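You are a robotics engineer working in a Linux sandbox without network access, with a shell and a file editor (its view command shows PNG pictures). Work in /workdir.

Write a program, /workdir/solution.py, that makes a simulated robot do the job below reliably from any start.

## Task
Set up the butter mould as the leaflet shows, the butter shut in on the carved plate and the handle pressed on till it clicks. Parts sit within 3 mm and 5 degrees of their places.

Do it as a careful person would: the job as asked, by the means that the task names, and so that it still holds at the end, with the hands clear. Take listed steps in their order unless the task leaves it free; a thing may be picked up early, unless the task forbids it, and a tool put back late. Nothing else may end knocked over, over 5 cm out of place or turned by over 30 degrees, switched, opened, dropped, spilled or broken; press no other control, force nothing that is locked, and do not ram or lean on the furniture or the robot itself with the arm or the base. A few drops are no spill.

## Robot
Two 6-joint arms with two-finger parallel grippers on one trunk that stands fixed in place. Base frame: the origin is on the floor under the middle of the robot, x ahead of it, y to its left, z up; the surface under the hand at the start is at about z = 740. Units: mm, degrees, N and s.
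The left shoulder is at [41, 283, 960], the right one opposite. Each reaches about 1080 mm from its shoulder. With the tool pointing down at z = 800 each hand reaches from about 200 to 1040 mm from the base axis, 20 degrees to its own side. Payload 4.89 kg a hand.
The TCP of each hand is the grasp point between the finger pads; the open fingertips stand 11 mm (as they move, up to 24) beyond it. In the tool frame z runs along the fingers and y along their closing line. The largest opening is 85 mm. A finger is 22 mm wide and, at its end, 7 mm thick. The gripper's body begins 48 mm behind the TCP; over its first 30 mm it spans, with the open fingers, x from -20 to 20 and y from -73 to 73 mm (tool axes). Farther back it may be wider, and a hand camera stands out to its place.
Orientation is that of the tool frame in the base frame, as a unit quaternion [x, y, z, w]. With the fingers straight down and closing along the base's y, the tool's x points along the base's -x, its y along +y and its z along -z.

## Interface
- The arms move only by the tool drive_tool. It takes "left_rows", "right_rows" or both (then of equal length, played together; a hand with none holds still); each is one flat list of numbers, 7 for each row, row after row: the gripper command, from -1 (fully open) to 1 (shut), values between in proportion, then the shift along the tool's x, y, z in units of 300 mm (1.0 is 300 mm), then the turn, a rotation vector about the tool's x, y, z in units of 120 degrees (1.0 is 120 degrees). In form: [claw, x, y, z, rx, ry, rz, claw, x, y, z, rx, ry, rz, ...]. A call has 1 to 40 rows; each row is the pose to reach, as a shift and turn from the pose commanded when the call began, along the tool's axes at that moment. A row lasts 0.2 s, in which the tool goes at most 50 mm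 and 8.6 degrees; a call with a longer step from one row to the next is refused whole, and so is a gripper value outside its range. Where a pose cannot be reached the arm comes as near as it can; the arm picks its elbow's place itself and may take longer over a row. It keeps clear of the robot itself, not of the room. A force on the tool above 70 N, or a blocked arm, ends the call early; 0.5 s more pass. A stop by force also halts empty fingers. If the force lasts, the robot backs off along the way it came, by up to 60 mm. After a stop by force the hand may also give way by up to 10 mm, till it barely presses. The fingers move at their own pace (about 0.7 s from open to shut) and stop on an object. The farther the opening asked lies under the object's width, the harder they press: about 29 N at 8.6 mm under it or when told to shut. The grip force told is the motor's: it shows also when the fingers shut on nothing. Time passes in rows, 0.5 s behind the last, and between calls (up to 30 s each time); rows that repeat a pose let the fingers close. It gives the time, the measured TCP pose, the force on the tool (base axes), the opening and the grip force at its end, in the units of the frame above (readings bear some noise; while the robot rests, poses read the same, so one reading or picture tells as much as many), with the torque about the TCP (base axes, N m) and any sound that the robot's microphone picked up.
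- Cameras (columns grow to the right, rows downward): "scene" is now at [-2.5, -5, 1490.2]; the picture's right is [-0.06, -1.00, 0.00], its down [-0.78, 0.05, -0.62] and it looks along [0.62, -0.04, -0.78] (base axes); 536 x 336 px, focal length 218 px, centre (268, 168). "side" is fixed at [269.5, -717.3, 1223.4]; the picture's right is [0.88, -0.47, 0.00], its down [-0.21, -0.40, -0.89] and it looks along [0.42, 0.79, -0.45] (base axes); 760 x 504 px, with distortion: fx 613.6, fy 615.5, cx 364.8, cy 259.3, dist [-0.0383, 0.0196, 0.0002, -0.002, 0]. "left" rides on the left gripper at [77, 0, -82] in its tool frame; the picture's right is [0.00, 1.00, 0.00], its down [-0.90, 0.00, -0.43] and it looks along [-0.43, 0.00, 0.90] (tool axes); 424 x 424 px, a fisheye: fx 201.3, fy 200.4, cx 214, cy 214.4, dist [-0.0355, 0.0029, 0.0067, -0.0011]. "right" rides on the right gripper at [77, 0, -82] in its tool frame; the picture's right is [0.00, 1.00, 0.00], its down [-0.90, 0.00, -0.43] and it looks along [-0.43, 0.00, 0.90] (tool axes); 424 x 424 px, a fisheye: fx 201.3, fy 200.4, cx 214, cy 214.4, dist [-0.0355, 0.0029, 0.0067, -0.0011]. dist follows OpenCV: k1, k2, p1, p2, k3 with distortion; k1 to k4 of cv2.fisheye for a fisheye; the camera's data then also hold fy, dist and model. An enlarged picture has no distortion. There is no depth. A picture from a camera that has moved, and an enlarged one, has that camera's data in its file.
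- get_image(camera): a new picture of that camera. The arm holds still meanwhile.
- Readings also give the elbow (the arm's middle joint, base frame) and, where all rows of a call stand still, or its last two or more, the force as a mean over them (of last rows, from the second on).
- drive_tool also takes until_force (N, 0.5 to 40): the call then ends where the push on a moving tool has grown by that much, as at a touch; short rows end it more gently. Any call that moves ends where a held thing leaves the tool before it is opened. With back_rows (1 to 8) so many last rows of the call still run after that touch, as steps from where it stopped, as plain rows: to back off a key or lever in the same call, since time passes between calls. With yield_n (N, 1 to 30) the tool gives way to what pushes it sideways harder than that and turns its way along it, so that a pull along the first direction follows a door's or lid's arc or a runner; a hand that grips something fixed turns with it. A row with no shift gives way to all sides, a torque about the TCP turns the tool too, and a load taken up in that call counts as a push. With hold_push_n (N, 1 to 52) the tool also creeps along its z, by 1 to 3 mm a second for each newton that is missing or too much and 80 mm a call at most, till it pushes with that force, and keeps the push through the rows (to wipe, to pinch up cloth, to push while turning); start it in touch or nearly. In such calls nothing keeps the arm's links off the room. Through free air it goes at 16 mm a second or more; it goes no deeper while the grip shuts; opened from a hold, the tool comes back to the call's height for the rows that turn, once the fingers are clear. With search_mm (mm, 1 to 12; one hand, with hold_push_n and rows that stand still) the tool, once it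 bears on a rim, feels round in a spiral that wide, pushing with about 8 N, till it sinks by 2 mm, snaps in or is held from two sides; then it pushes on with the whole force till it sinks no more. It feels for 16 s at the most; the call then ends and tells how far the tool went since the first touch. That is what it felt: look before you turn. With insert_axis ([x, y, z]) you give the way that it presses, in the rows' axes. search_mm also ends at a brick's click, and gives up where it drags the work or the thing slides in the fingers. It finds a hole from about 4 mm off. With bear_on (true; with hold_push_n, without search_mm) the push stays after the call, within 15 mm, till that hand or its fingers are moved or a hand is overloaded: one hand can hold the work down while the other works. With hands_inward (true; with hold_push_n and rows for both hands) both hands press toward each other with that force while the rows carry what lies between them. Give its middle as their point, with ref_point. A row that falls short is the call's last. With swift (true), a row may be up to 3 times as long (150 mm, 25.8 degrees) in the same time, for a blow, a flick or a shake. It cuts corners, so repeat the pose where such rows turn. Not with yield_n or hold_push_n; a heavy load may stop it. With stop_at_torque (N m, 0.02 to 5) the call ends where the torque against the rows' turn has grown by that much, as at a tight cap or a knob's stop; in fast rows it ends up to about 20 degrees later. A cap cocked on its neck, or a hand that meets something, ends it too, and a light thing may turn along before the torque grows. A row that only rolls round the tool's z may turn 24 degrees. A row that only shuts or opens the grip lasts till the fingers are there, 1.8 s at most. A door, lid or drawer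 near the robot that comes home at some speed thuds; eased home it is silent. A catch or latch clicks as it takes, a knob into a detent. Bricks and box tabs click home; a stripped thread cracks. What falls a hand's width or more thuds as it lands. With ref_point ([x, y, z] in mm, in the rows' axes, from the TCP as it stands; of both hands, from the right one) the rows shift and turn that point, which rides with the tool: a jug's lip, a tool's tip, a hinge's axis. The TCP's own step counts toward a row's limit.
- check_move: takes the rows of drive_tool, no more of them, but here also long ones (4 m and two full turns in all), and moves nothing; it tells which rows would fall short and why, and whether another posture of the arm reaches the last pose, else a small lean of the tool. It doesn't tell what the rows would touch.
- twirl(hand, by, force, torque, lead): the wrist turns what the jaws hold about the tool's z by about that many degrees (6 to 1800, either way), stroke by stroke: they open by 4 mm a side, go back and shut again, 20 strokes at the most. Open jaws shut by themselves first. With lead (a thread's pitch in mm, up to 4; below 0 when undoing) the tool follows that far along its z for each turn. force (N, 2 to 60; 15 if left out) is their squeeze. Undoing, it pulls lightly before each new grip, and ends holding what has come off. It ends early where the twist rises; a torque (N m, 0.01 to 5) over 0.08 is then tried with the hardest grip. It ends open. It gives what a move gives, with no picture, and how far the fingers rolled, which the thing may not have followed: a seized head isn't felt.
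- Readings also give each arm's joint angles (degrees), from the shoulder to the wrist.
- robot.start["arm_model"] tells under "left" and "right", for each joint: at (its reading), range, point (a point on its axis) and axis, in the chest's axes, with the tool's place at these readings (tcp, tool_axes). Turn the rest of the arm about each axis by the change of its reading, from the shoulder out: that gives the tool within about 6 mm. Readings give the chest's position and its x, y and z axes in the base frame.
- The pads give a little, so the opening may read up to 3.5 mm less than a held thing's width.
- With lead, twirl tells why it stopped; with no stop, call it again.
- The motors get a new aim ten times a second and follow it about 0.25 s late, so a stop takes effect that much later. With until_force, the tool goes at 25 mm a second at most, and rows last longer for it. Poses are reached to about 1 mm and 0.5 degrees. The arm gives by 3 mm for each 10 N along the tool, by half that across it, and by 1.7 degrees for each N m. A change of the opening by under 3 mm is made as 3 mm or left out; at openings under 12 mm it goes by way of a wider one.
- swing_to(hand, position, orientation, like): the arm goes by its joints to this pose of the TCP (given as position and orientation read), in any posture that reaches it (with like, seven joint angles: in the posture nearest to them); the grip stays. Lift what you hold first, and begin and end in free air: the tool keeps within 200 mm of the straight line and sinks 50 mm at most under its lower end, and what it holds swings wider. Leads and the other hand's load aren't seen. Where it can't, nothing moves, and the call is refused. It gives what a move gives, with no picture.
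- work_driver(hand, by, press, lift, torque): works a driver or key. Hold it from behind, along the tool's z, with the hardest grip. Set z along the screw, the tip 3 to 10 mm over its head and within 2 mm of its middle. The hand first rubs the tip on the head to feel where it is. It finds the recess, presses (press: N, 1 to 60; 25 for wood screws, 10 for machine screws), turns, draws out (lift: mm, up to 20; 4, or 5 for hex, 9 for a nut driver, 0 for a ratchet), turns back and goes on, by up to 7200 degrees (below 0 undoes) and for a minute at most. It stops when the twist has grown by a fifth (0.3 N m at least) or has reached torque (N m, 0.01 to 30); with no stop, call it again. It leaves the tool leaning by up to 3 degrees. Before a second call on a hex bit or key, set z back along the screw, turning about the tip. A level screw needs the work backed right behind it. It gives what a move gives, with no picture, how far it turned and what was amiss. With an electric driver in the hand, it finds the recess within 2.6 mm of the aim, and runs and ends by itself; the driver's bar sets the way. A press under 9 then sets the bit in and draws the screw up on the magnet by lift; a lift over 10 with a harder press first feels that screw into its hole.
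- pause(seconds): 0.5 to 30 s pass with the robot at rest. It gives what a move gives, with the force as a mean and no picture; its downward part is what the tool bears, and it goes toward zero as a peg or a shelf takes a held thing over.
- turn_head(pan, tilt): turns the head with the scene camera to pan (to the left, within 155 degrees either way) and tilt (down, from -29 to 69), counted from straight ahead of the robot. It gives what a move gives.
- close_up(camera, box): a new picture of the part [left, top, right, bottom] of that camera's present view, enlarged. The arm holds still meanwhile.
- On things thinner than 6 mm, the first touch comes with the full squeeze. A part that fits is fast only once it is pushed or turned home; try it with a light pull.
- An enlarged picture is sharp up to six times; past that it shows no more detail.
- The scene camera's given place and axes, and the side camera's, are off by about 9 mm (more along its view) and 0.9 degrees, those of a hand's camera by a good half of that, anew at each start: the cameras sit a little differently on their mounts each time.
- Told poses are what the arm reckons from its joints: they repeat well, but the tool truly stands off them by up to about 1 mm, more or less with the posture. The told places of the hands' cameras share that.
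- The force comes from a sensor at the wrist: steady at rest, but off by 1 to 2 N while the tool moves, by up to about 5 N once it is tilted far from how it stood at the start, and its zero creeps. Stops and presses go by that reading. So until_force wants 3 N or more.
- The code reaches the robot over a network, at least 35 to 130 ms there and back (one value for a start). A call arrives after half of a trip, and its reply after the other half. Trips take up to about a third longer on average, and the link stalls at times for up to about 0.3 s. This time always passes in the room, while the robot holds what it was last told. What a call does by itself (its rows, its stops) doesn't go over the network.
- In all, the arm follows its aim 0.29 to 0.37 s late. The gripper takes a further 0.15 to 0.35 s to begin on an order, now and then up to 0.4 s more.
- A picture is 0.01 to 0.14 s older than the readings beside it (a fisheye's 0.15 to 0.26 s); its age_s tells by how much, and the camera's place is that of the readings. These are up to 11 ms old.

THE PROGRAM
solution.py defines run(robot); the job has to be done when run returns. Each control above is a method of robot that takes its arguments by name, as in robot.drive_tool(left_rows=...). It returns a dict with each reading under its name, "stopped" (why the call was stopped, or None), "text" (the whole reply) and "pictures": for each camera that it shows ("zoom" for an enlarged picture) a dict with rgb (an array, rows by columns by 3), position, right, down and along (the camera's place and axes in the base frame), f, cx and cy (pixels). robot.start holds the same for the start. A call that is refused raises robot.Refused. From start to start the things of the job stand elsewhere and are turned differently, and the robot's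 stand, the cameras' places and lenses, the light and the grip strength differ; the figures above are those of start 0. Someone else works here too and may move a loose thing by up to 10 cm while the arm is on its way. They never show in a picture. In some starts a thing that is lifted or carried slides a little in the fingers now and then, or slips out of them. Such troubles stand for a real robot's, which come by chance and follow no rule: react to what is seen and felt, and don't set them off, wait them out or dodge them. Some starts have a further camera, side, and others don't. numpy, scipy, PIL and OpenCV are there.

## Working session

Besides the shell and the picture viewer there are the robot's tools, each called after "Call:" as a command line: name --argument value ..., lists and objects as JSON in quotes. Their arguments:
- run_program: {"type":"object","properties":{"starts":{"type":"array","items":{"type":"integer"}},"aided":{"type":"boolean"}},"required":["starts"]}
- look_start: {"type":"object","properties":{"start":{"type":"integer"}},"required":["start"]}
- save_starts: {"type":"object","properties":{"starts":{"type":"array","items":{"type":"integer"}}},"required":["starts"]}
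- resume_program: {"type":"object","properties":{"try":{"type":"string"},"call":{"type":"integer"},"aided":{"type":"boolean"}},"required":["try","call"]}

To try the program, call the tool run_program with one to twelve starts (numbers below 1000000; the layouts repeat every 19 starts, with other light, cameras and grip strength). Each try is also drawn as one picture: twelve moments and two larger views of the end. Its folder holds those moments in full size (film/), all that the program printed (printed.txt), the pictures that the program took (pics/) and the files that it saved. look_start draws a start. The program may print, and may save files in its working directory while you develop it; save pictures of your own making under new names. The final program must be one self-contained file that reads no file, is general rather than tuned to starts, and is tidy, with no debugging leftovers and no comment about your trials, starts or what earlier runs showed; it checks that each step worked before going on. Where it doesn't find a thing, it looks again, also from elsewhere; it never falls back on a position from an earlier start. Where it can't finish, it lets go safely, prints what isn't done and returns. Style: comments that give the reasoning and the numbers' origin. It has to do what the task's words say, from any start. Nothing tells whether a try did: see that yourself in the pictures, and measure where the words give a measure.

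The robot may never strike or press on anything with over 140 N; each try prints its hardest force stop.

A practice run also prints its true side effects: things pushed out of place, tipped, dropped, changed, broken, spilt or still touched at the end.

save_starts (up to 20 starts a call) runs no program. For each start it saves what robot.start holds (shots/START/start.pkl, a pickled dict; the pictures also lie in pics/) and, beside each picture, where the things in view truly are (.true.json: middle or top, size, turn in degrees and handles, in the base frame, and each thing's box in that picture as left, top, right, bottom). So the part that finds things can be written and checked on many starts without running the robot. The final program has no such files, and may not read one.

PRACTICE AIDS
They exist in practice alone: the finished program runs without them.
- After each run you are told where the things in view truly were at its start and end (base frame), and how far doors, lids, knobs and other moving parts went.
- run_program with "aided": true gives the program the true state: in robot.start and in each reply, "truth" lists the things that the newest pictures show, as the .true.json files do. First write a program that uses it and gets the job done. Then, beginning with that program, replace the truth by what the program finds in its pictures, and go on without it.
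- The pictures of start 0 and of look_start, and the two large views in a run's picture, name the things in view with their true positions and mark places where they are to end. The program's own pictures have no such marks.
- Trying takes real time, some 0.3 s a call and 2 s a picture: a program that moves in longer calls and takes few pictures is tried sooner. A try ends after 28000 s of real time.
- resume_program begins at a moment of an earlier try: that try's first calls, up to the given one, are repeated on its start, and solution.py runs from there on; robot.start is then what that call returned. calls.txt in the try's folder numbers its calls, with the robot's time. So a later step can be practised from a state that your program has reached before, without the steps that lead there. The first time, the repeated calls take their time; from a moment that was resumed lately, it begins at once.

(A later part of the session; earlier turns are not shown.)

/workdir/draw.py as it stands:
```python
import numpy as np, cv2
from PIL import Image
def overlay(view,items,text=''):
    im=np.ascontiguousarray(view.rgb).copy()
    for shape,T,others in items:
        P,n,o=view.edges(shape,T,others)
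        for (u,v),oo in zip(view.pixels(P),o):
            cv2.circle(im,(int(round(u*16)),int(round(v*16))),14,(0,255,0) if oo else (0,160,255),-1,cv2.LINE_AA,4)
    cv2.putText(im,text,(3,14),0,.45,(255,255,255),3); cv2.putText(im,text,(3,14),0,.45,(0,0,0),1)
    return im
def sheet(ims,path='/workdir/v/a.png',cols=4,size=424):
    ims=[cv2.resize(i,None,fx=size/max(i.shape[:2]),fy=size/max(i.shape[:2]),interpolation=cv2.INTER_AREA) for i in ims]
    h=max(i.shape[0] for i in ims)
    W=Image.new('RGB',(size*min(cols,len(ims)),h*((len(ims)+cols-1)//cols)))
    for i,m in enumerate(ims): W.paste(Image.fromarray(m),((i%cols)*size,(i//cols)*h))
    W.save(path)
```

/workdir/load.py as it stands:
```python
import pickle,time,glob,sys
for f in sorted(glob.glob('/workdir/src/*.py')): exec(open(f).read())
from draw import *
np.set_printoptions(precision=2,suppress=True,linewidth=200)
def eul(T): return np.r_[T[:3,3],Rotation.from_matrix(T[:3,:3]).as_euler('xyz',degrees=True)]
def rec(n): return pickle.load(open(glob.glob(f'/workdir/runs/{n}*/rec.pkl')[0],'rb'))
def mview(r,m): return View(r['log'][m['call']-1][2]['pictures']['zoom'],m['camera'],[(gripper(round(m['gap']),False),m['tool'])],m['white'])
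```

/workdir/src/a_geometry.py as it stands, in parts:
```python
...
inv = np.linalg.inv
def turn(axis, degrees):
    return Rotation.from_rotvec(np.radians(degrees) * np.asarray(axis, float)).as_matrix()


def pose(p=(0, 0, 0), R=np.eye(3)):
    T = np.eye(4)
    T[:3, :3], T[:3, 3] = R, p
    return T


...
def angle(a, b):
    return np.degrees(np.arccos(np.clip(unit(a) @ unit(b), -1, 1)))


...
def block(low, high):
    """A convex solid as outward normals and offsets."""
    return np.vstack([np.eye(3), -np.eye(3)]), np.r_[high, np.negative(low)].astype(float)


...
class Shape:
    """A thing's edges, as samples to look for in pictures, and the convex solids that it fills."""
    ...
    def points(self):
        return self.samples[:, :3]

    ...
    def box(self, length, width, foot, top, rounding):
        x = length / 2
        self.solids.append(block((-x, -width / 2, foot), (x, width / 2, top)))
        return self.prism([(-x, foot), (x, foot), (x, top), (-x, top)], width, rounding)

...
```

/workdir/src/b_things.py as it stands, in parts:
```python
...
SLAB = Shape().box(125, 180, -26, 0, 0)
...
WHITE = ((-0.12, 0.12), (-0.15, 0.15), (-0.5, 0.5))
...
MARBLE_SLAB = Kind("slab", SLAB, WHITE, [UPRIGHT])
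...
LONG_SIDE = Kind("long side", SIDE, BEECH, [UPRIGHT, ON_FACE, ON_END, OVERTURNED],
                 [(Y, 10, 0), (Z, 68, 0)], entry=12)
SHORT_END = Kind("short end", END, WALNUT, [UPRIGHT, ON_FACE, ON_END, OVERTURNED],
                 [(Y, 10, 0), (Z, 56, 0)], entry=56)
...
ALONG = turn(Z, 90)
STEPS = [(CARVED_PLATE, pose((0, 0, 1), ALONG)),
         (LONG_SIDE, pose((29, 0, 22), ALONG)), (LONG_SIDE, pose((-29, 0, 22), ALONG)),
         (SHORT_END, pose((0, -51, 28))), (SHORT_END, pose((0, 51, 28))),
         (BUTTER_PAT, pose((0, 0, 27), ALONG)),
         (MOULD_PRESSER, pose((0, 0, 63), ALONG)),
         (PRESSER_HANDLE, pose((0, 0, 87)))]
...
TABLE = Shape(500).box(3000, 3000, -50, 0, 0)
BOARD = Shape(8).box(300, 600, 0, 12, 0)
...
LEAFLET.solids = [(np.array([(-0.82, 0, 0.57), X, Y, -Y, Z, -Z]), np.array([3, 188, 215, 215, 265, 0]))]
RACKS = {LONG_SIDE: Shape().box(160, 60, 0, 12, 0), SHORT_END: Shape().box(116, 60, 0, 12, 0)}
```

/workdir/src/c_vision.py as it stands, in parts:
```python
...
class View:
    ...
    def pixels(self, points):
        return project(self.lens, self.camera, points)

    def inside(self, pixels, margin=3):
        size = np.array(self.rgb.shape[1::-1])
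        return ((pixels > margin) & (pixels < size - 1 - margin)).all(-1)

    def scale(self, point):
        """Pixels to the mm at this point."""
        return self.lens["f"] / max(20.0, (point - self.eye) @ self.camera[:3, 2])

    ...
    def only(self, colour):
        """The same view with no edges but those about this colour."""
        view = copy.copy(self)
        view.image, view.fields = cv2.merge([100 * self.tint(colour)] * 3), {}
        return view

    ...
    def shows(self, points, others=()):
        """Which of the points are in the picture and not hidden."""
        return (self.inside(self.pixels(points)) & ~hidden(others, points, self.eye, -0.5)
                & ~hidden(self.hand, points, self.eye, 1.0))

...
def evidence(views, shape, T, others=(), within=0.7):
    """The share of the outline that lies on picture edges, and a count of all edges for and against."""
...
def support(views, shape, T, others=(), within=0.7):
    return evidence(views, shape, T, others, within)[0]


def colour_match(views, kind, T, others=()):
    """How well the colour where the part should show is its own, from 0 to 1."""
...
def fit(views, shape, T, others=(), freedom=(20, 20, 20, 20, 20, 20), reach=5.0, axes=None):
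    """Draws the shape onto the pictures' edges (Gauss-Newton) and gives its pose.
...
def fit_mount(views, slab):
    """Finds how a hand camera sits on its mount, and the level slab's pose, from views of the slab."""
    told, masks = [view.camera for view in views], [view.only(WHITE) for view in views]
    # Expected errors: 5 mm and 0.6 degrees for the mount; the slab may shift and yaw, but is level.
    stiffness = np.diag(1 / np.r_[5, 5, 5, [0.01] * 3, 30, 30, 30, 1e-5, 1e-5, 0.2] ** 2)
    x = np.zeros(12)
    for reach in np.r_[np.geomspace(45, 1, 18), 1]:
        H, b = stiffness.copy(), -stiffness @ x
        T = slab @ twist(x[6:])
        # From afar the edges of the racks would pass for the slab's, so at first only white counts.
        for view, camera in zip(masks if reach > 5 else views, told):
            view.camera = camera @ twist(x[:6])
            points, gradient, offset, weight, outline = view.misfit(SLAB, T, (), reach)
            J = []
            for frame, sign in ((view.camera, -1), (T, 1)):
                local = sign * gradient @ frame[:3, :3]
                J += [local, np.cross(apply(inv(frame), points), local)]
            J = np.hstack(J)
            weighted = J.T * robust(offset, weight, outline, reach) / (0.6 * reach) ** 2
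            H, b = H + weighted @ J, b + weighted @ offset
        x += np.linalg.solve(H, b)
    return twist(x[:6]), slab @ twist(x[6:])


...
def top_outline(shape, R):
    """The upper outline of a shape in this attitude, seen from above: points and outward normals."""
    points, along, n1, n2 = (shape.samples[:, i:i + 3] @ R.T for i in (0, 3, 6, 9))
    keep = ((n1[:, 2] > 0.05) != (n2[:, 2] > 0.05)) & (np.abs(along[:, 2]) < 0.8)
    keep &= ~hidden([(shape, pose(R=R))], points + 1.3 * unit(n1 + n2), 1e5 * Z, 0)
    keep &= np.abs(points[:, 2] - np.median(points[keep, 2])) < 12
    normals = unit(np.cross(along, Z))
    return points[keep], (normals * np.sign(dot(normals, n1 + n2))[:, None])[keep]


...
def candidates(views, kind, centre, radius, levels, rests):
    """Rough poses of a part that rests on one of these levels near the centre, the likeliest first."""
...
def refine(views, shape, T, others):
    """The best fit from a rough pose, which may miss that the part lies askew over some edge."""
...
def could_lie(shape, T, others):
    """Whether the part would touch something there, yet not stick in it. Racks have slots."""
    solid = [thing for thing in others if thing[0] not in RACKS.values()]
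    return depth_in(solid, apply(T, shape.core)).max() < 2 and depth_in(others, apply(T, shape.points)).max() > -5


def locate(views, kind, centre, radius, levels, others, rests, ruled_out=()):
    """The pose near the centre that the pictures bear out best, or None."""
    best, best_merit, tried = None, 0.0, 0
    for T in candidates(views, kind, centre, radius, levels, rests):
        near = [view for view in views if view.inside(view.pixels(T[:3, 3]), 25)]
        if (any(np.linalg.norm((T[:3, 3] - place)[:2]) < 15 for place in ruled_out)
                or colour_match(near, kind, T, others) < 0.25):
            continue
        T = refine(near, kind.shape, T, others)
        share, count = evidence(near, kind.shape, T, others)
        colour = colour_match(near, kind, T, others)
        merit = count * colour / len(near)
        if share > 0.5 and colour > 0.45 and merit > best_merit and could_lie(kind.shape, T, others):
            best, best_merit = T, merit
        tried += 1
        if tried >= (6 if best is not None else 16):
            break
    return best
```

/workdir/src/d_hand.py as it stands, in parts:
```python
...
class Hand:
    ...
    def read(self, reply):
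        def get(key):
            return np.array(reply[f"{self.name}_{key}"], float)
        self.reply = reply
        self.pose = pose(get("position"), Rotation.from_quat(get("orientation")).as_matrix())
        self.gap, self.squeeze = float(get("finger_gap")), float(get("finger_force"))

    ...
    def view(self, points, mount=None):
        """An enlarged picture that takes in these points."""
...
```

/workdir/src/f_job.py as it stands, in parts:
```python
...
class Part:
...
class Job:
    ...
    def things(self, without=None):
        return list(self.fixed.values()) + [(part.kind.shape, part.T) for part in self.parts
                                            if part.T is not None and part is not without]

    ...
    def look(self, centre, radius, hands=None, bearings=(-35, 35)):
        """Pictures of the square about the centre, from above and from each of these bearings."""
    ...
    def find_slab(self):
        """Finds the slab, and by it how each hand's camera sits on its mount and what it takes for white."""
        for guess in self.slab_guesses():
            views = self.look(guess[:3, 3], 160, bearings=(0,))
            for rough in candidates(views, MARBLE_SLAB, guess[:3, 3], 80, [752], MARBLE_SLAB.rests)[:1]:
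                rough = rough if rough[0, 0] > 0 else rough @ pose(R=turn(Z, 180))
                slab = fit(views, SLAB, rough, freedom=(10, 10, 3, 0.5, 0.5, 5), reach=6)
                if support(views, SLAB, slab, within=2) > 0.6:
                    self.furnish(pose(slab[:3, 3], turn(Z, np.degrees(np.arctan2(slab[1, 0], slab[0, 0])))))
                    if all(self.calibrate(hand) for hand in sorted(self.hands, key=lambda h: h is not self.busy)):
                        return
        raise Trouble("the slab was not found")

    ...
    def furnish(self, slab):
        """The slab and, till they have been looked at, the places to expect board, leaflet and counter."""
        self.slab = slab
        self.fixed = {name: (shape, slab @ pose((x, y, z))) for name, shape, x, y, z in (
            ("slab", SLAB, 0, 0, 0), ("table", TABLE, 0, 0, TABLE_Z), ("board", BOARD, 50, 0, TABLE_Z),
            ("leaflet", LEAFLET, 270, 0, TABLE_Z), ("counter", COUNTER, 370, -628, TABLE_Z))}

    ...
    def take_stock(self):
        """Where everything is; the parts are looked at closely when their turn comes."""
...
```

View /workdir/v/a.png

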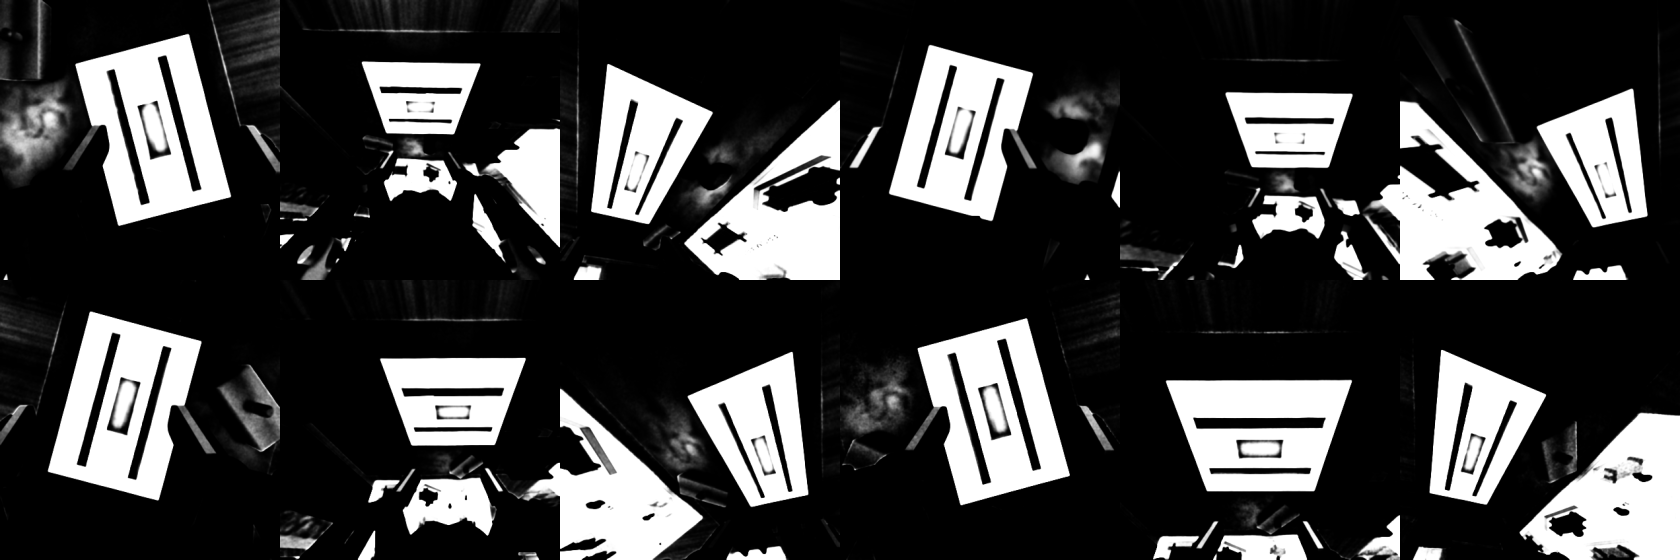

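```bash
cd /workdir && python3 - <<'E'
p='src/c_vision.py'; s=open(p).read()
s=s.replace('''    # Expected errors: 5 mm and 0.6 degrees for the mount; the slab may shift and yaw, but is level.
    stiffness = np.diag(1 / np.r_[5, 5, 5, [0.01] * 3,''','''    # Expected errors: 5 mm (10 along the view) and 0.6 degrees for the mount; the slab is level.
    stiffness = np.diag(1 / np.r_[5, 5, 10, [0.01] * 3,''')
open(p,'w').write(s)
p='src/f_job.py'; s=open(p).read()
s=s.replace('''            views = self.look(guess[:3, 3], 160, bearings=(0,))
            for rough in candidates(views, MARBLE_SLAB, guess[:3, 3], 80, [752], MARBLE_SLAB.rests)[:1]:
                rough = rough if rough[0, 0] > 0 else rough @ pose(R=turn(Z, 180))
                slab = fit(views, SLAB, rough, freedom=(10, 10, 3, 0.5, 0.5, 5), reach=6)
                if support(views, SLAB, slab, within=2) > 0.6:
                    self.furnish(pose(slab[:3, 3], turn(Z, np.degrees(np.arctan2(slab[1, 0], slab[0, 0])))))
''','''            views = [view.only(WHITE) for view in self.look(guess[:3, 3], 160, bearings=(0,))]
            for rough in candidates(views, MARBLE_SLAB, guess[:3, 3], 80, [752], MARBLE_SLAB.rests)[:1]:
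                rough = rough if rough[0, 0] > 0 else rough @ pose(R=turn(Z, 180))
                slab = fit(views, SLAB, rough, freedom=(10, 10, 10, 0.5, 0.5, 5), reach=25)
                if support(views, SLAB, slab, within=3) > 0.5:
                    yaw = np.degrees(np.arctan2(slab[1, 0], slab[0, 0]))
                    self.furnish(pose((*slab[:2, 3], rough[2, 3]), turn(Z, yaw)))
''')
open(p,'w').write(s)
E
cat >> load.py <<'E'
import json
def truth(s):
    d={}
    for f in glob.glob(f'/workdir/shots/{s%19}/pics/*.true.json'):
        j=json.load(open(f)); j=j if isinstance(j,list) else j.get('things',j)
        for t in j: d[t['name']]=t
    return d
E
cat > t9.py <<'E'
exec(open('load.py').read())
r=rec('021_start1')
for k,t in truth(1).items(): print(k,{a:b for a,b in t.items() if a not in('name','box')})
ims=[overlay(mview(r,m),[],str(m['call'])) for m in r['marks'] if m['tag']=='survey']
sheet(ims)
E
python3 t9.py | cut -c1-250
```

```text
carved plate {'centre': [553.0, 89.0, 751.0], 'size': [90.0, 46.0, 18.0], 'yaw': 39.0, 'tilt': 4, 'foot_top_z': [739.0, 763.0]}
long mould side {'centre': [705.0, 150.0, 786.0], 'size': [150.0, 10.0, 68.0], 'yaw': -90.0, 'tilt': 0, 'foot_top_z': [752.0, 820.0]}
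short mould end {'centre': [830.0, 150.0, 780.0], 'size': [104.0, 10.0, 56.0], 'yaw': -90.0, 'tilt': 0, 'foot_top_z': [752.0, 808.0]}
cold butter pat {'centre': [656.0, -331.0, 769.0], 'size': [89.0, 45.0, 34.0], 'yaw': -169.0, 'tilt': 0, 'foot_top_z': [752.0, 786.0]}
mould presser {'centre': [829.0, -15.0, 771.0], 'size': [90.0, 46.0, 38.0], 'yaw': -40.0, 'tilt': 0, 'foot_top_z': [752.0, 790.0]}
presser handle {'centre': [459.0, -44.0, 757.0], 'size': [38.0, 38.0, 42.0], 'yaw': 108.0, 'tilt': 75, 'foot_top_z': [726.0, 788.0]}
grooved marble slab {'centre': [685.0, -50.0, 765.0], 'size': [180.0, 125.0, 26.0], 'yaw': -90.0, 'tilt': 0, 'foot_top_z': [752.0, 778.0]}
butter board {'centre': [735.0, -50.0, 752.0], 'size': [600.0, 300.0, 24.0], 'yaw': -90.0, 'tilt': 0, 'foot_top_z': [740.0, 764.0]}
```

View /workdir/v/a.png

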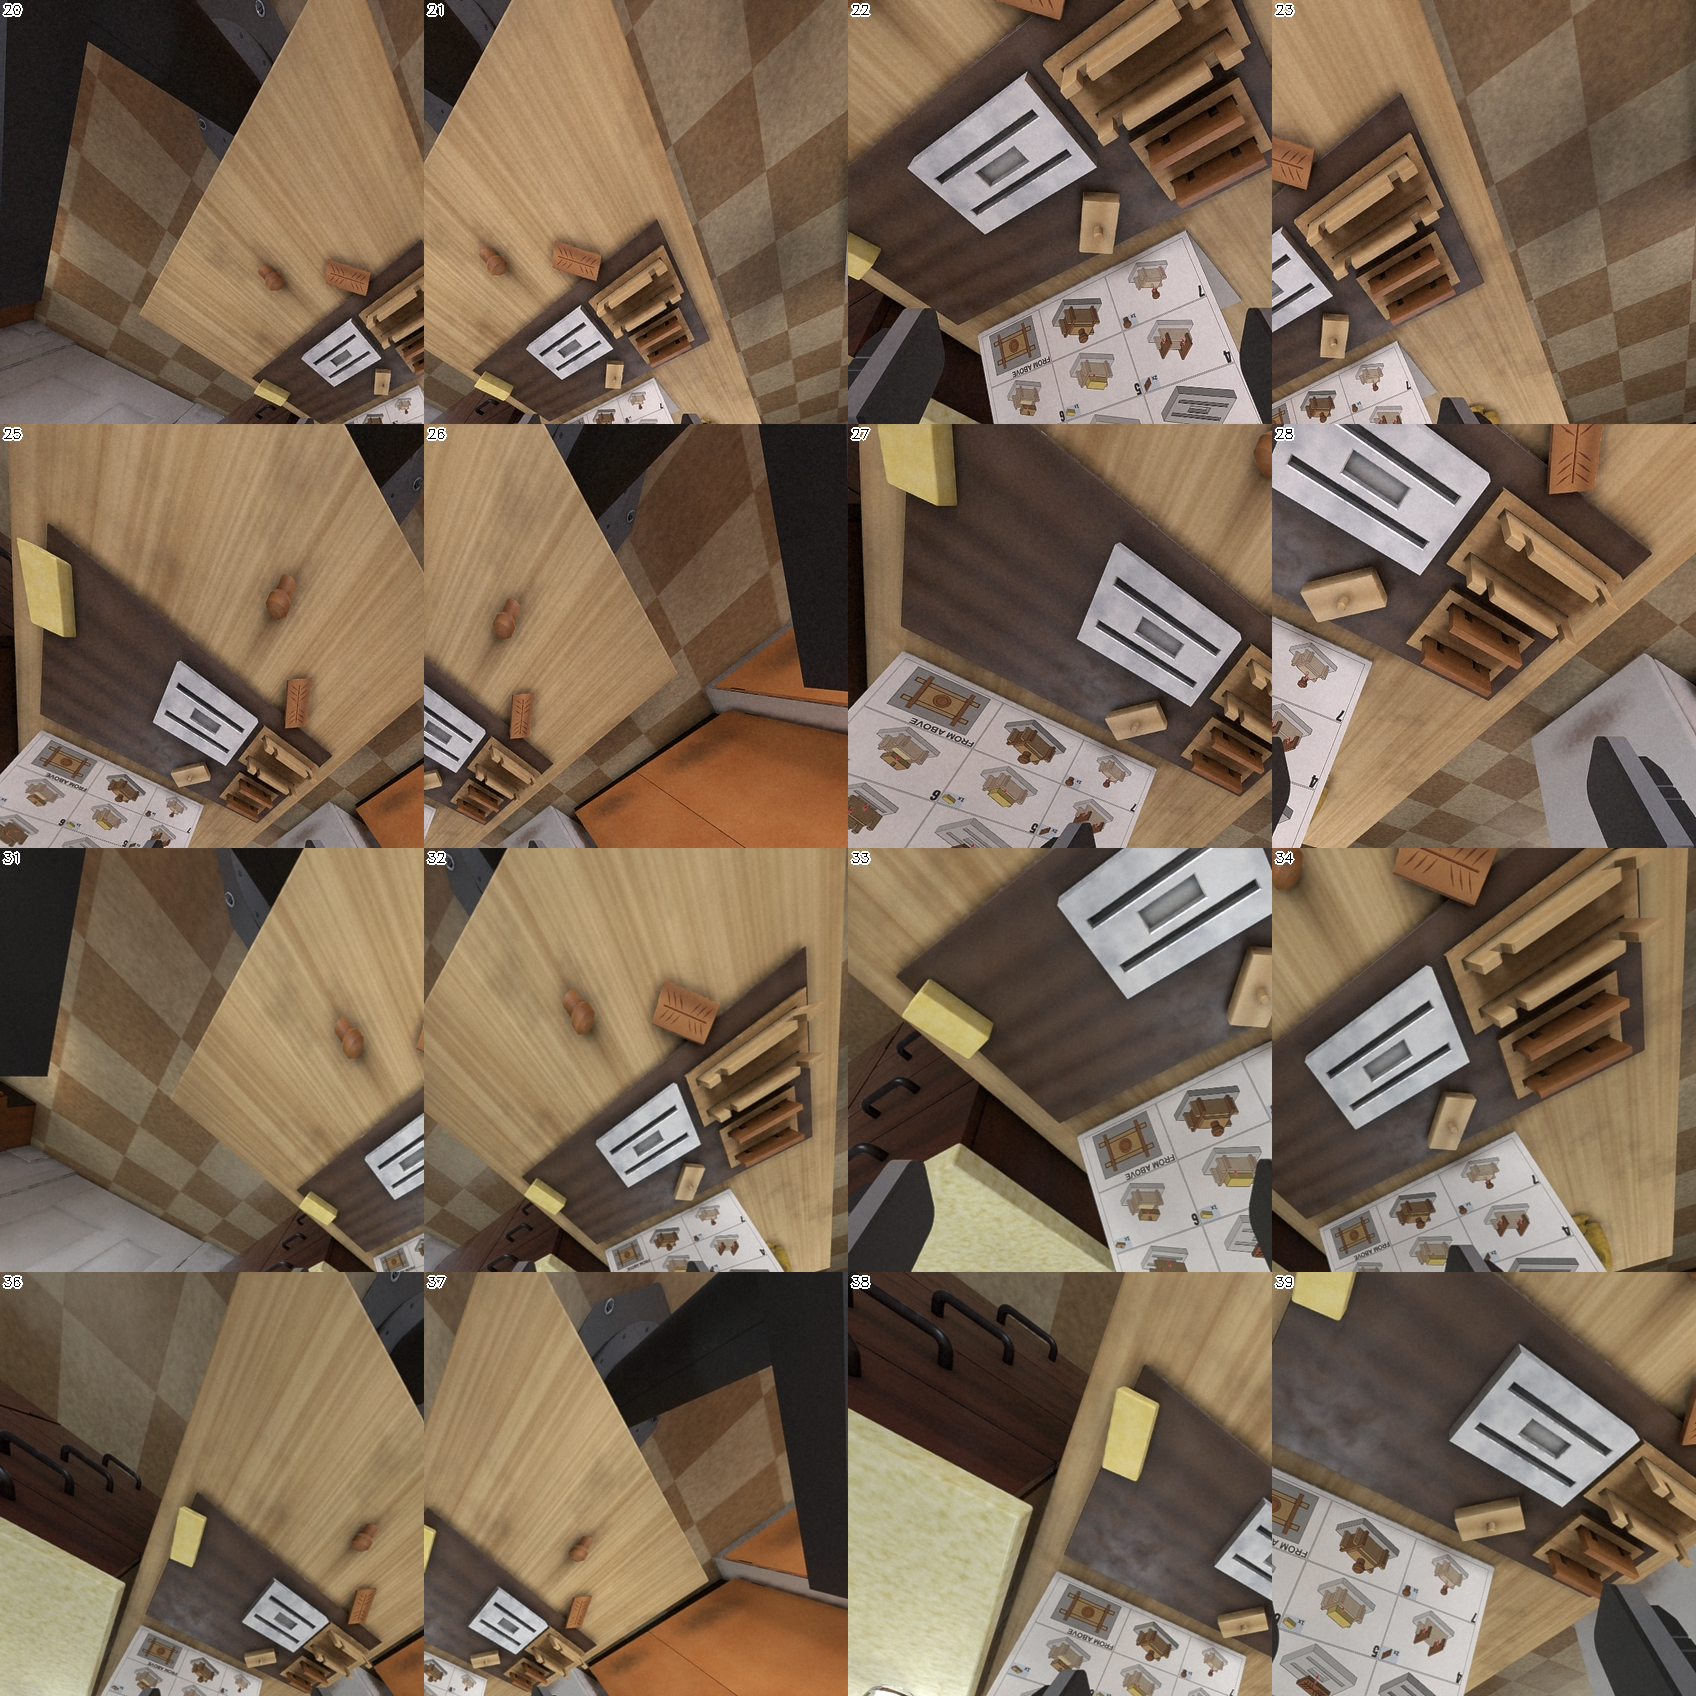

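```bash
cd /workdir && cat >> load.py <<'E'
NAMES={'carved plate':'carved plate','long side':'long mould side','short end':'short mould end','butter':'cold butter pat','presser':'mould presser','handle':'presser handle'}
def offline_job(r):
    j=Job.__new__(Job); j.parts=[Part(k,s) for k,s in STEPS]; j.busy=None
    j.furnish([m for m in r['marks'] if m['tag']=='state'][0]['slab'])
    return j
E
cat > t10.py <<'E'
exec(open('load.py').read())
n=sys.argv[1]; s=int(n.split('start')[1])
r=rec(n); j=offline_job(r)
views=[mview(r,m) for m in r['marks'] if m['tag']=='survey']
j.survey=lambda *a:views
_s=Job.search
def search(self,part,*a):
    t=time.time(); T=_s(self,part,*a); tr=truth(s)[NAMES[part.kind.name]]
    if T is None: print(part.kind.name,None,round(time.time()-t,1))
    else: print('%-13s'%part.kind.name,(T[:3,3]-tr['centre']).round(1),'tilt %.0f/%d'%(angle(T[:3,2],Z),tr['tilt']),'yaw %.0f/%d'%(eul(T)[5],tr['yaw']),'sup %.2f col %.2f'%(support(views,part.kind.shape,T,self.things(part)),colour_match(views,part.kind,T,self.things(part))),round(time.time()-t,1))
    return T
Job.search=search
t=time.time(); j.take_stock(); print('total',time.time()-t)
for k in('board','leaflet','counter'): print(k,eul(inv(j.slab)@j.fixed[k][1]),support(views,*j.fixed[k],within=2.5))
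sheet([overlay(v,[(sh,T,[x for x in j.things() if x[1] is not T]) for sh,T in j.things() if sh is not TABLE]) for v in [views[i] for i in (2,4,6,7,9,10,11,14)]])
E
python3 t10.py 021_start1
```

```text
carved plate  [ 0.   0.2 -0.5] tilt 7/4 yaw 40/39 sup 0.86 col 0.99 17.5
long side     [ 0.2 -0.   1.1] tilt 1/0 yaw 90/-90 sup 0.85 col 0.98 13.8
long side     [-129.8 -342.2    0.7] tilt 13/0 yaw 91/-90 sup 0.59 col 0.99 18.3
short end     [-0.7 -0.2 -0.7] tilt 1/0 yaw 89/-90 sup 0.82 col 0.87 12.3
short end     [-61.    0.2   0.1] tilt 2/0 yaw 89/-90 sup 0.72 col 0.83 12.5
butter        [-1.3  0.5  0. ] tilt 1/0 yaw 10/-169 sup 0.98 col 0.98 18.6
presser       [-0.3 -0.1 -0.1] tilt 2/0 yaw 140/-40 sup 0.94 col 0.83 28.2
numpy/_core/fromnumeric.py:3860: RuntimeWarning: Mean of empty slice.
  return _methods._mean(a, axis=axis, dtype=dtype,
numpy/_core/_methods.py:144: RuntimeWarning: invalid value encountered in scalar divide
  ret = ret.dtype.type(ret / rcount)
Traceback (most recent call last):
  File "/workdir/t10.py", line 13, in <module>
    t=time.time(); j.take_stock(); print('total',time.time()-t)
                   ~~~~~~~~~~~~^^
  File "<string>", line 147, in take_stock
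  File "/workdir/t10.py", line 8, in search
    t=time.time(); T=_s(self,part,*a); tr=truth(s)[NAMES[part.kind.name]]
                     ~~^^^^^^^^^^^^^^
  File "<string>", line 153, in search
  File "<string>", line 334, in locate
  File "<string>", line 298, in candidates
ValueError: cannot convert float NaN to integer
```

View /workdir/v/a.png

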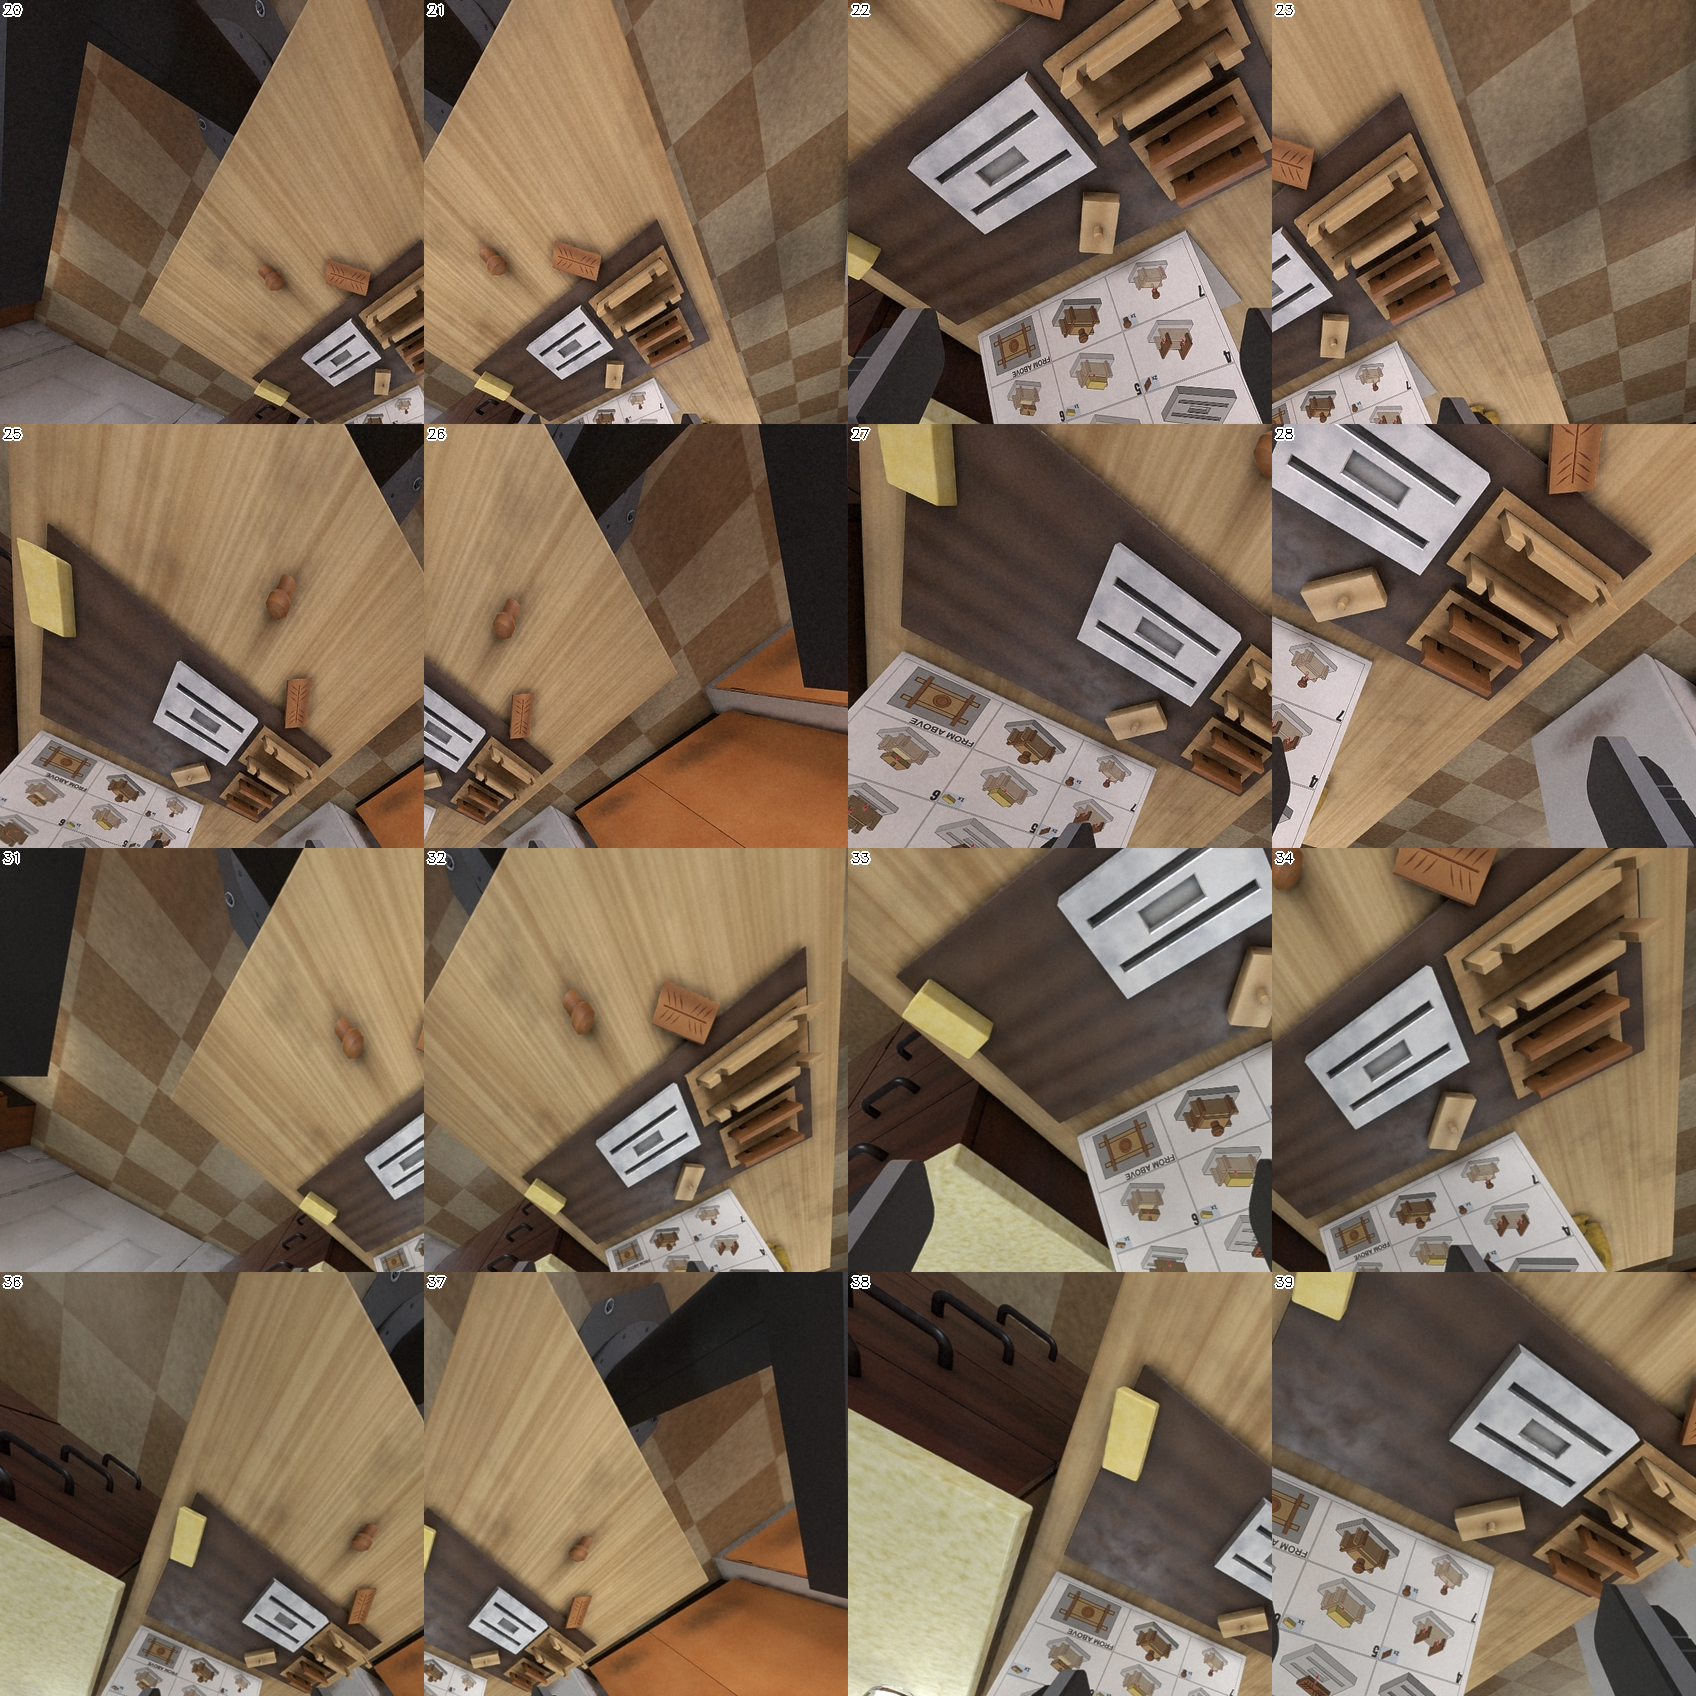

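```bash
cd /workdir && python3 - <<'E'
p='src/c_vision.py'; s=open(p).read()
s=s.replace('''    keep &= np.abs(points[:, 2] - np.median(points[keep, 2])) < 12
''','''    keep &= np.abs(points[:, 2] - np.sort(points[keep, 2])[keep.sum() // 3]) < 12
''')
a=s.index('def locate(')
s=s[:a]+'''def best_views(views, point, count=3):
    """The views that show this point largest."""
    showing = [view for view in views if view.inside(view.pixels(point), 25) and view.shows(point[None])[0]]
    return sorted(showing, key=lambda view: -view.scale(point))[:count]


def locate(views, kind, guesses, others):
    """Fits the part at the first few guesses that have its colour; gives the pose best borne out, or None."""
    best, best_merit, tried = None, 0.0, 0
    for T in guesses:
        near = best_views(views, T[:3, 3])
        if colour_match(near, kind, T, others) < 0.25:
            continue
        T = refine(near, kind.shape, T, others)
        share, count = evidence(near, kind.shape, T, others)
        colour = colour_match(near, kind, T, others)
        merit = count * colour / len(near)
        if share > 0.5 and colour > 0.45 and merit > best_merit and could_lie(kind.shape, T, others):
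            best, best_merit = T, merit
        tried += 1
        if tried >= (6 if best is not None else 16):
            break
    return best
'''
open(p,'w').write(s)

p='src/b_things.py'; s=open(p).read()
s=s.replace('''RACKS = {LONG_SIDE: Shape().box(160, 60, 0, 12, 0), SHORT_END: Shape().box(116, 60, 0, 12, 0)}
''','''# The two racks on the board, and in their slots the walls in the order of the steps, in the board's frame.
RACKS = Shape()
for x, length in ((-60, 160), (65, 116)):
    rack = Shape().box(120, length, 12, 24, 0)
    RACKS.samples = np.vstack([RACKS.samples, rack.samples + np.r_[x, 200, np.zeros(12)]])
    RACKS.solids.append(block((x - 60, 200 - length / 2, 12), (x + 60, 200 + length / 2, 24)))
RACKED = [pose((x, 200, 12 + z), ALONG) for x, z in ((-90, 34), (-30, 34), (35, 28), (95, 28))]
''')
open(p,'w').write(s)
E
cat > t9.py <<'E'
exec(open('load.py').read())
r=rec('021_start1'); j=offline_job(r)
views=[mview(r,m) for m in r['marks'] if m['tag']=='survey']
B=j.fixed['board'][1]
th=[(RACKS,B),(BOARD,B)]+[(k.shape,B@T) for (k,_),T in zip(STEPS[1:5],RACKED)]
sheet([overlay(views[i],[(sh,T,[x for x in th if x[1] is not T]) for sh,T in th]) for i in (7,10)],size=700)
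E
python3 t9.py
```

```text
(no output)
```

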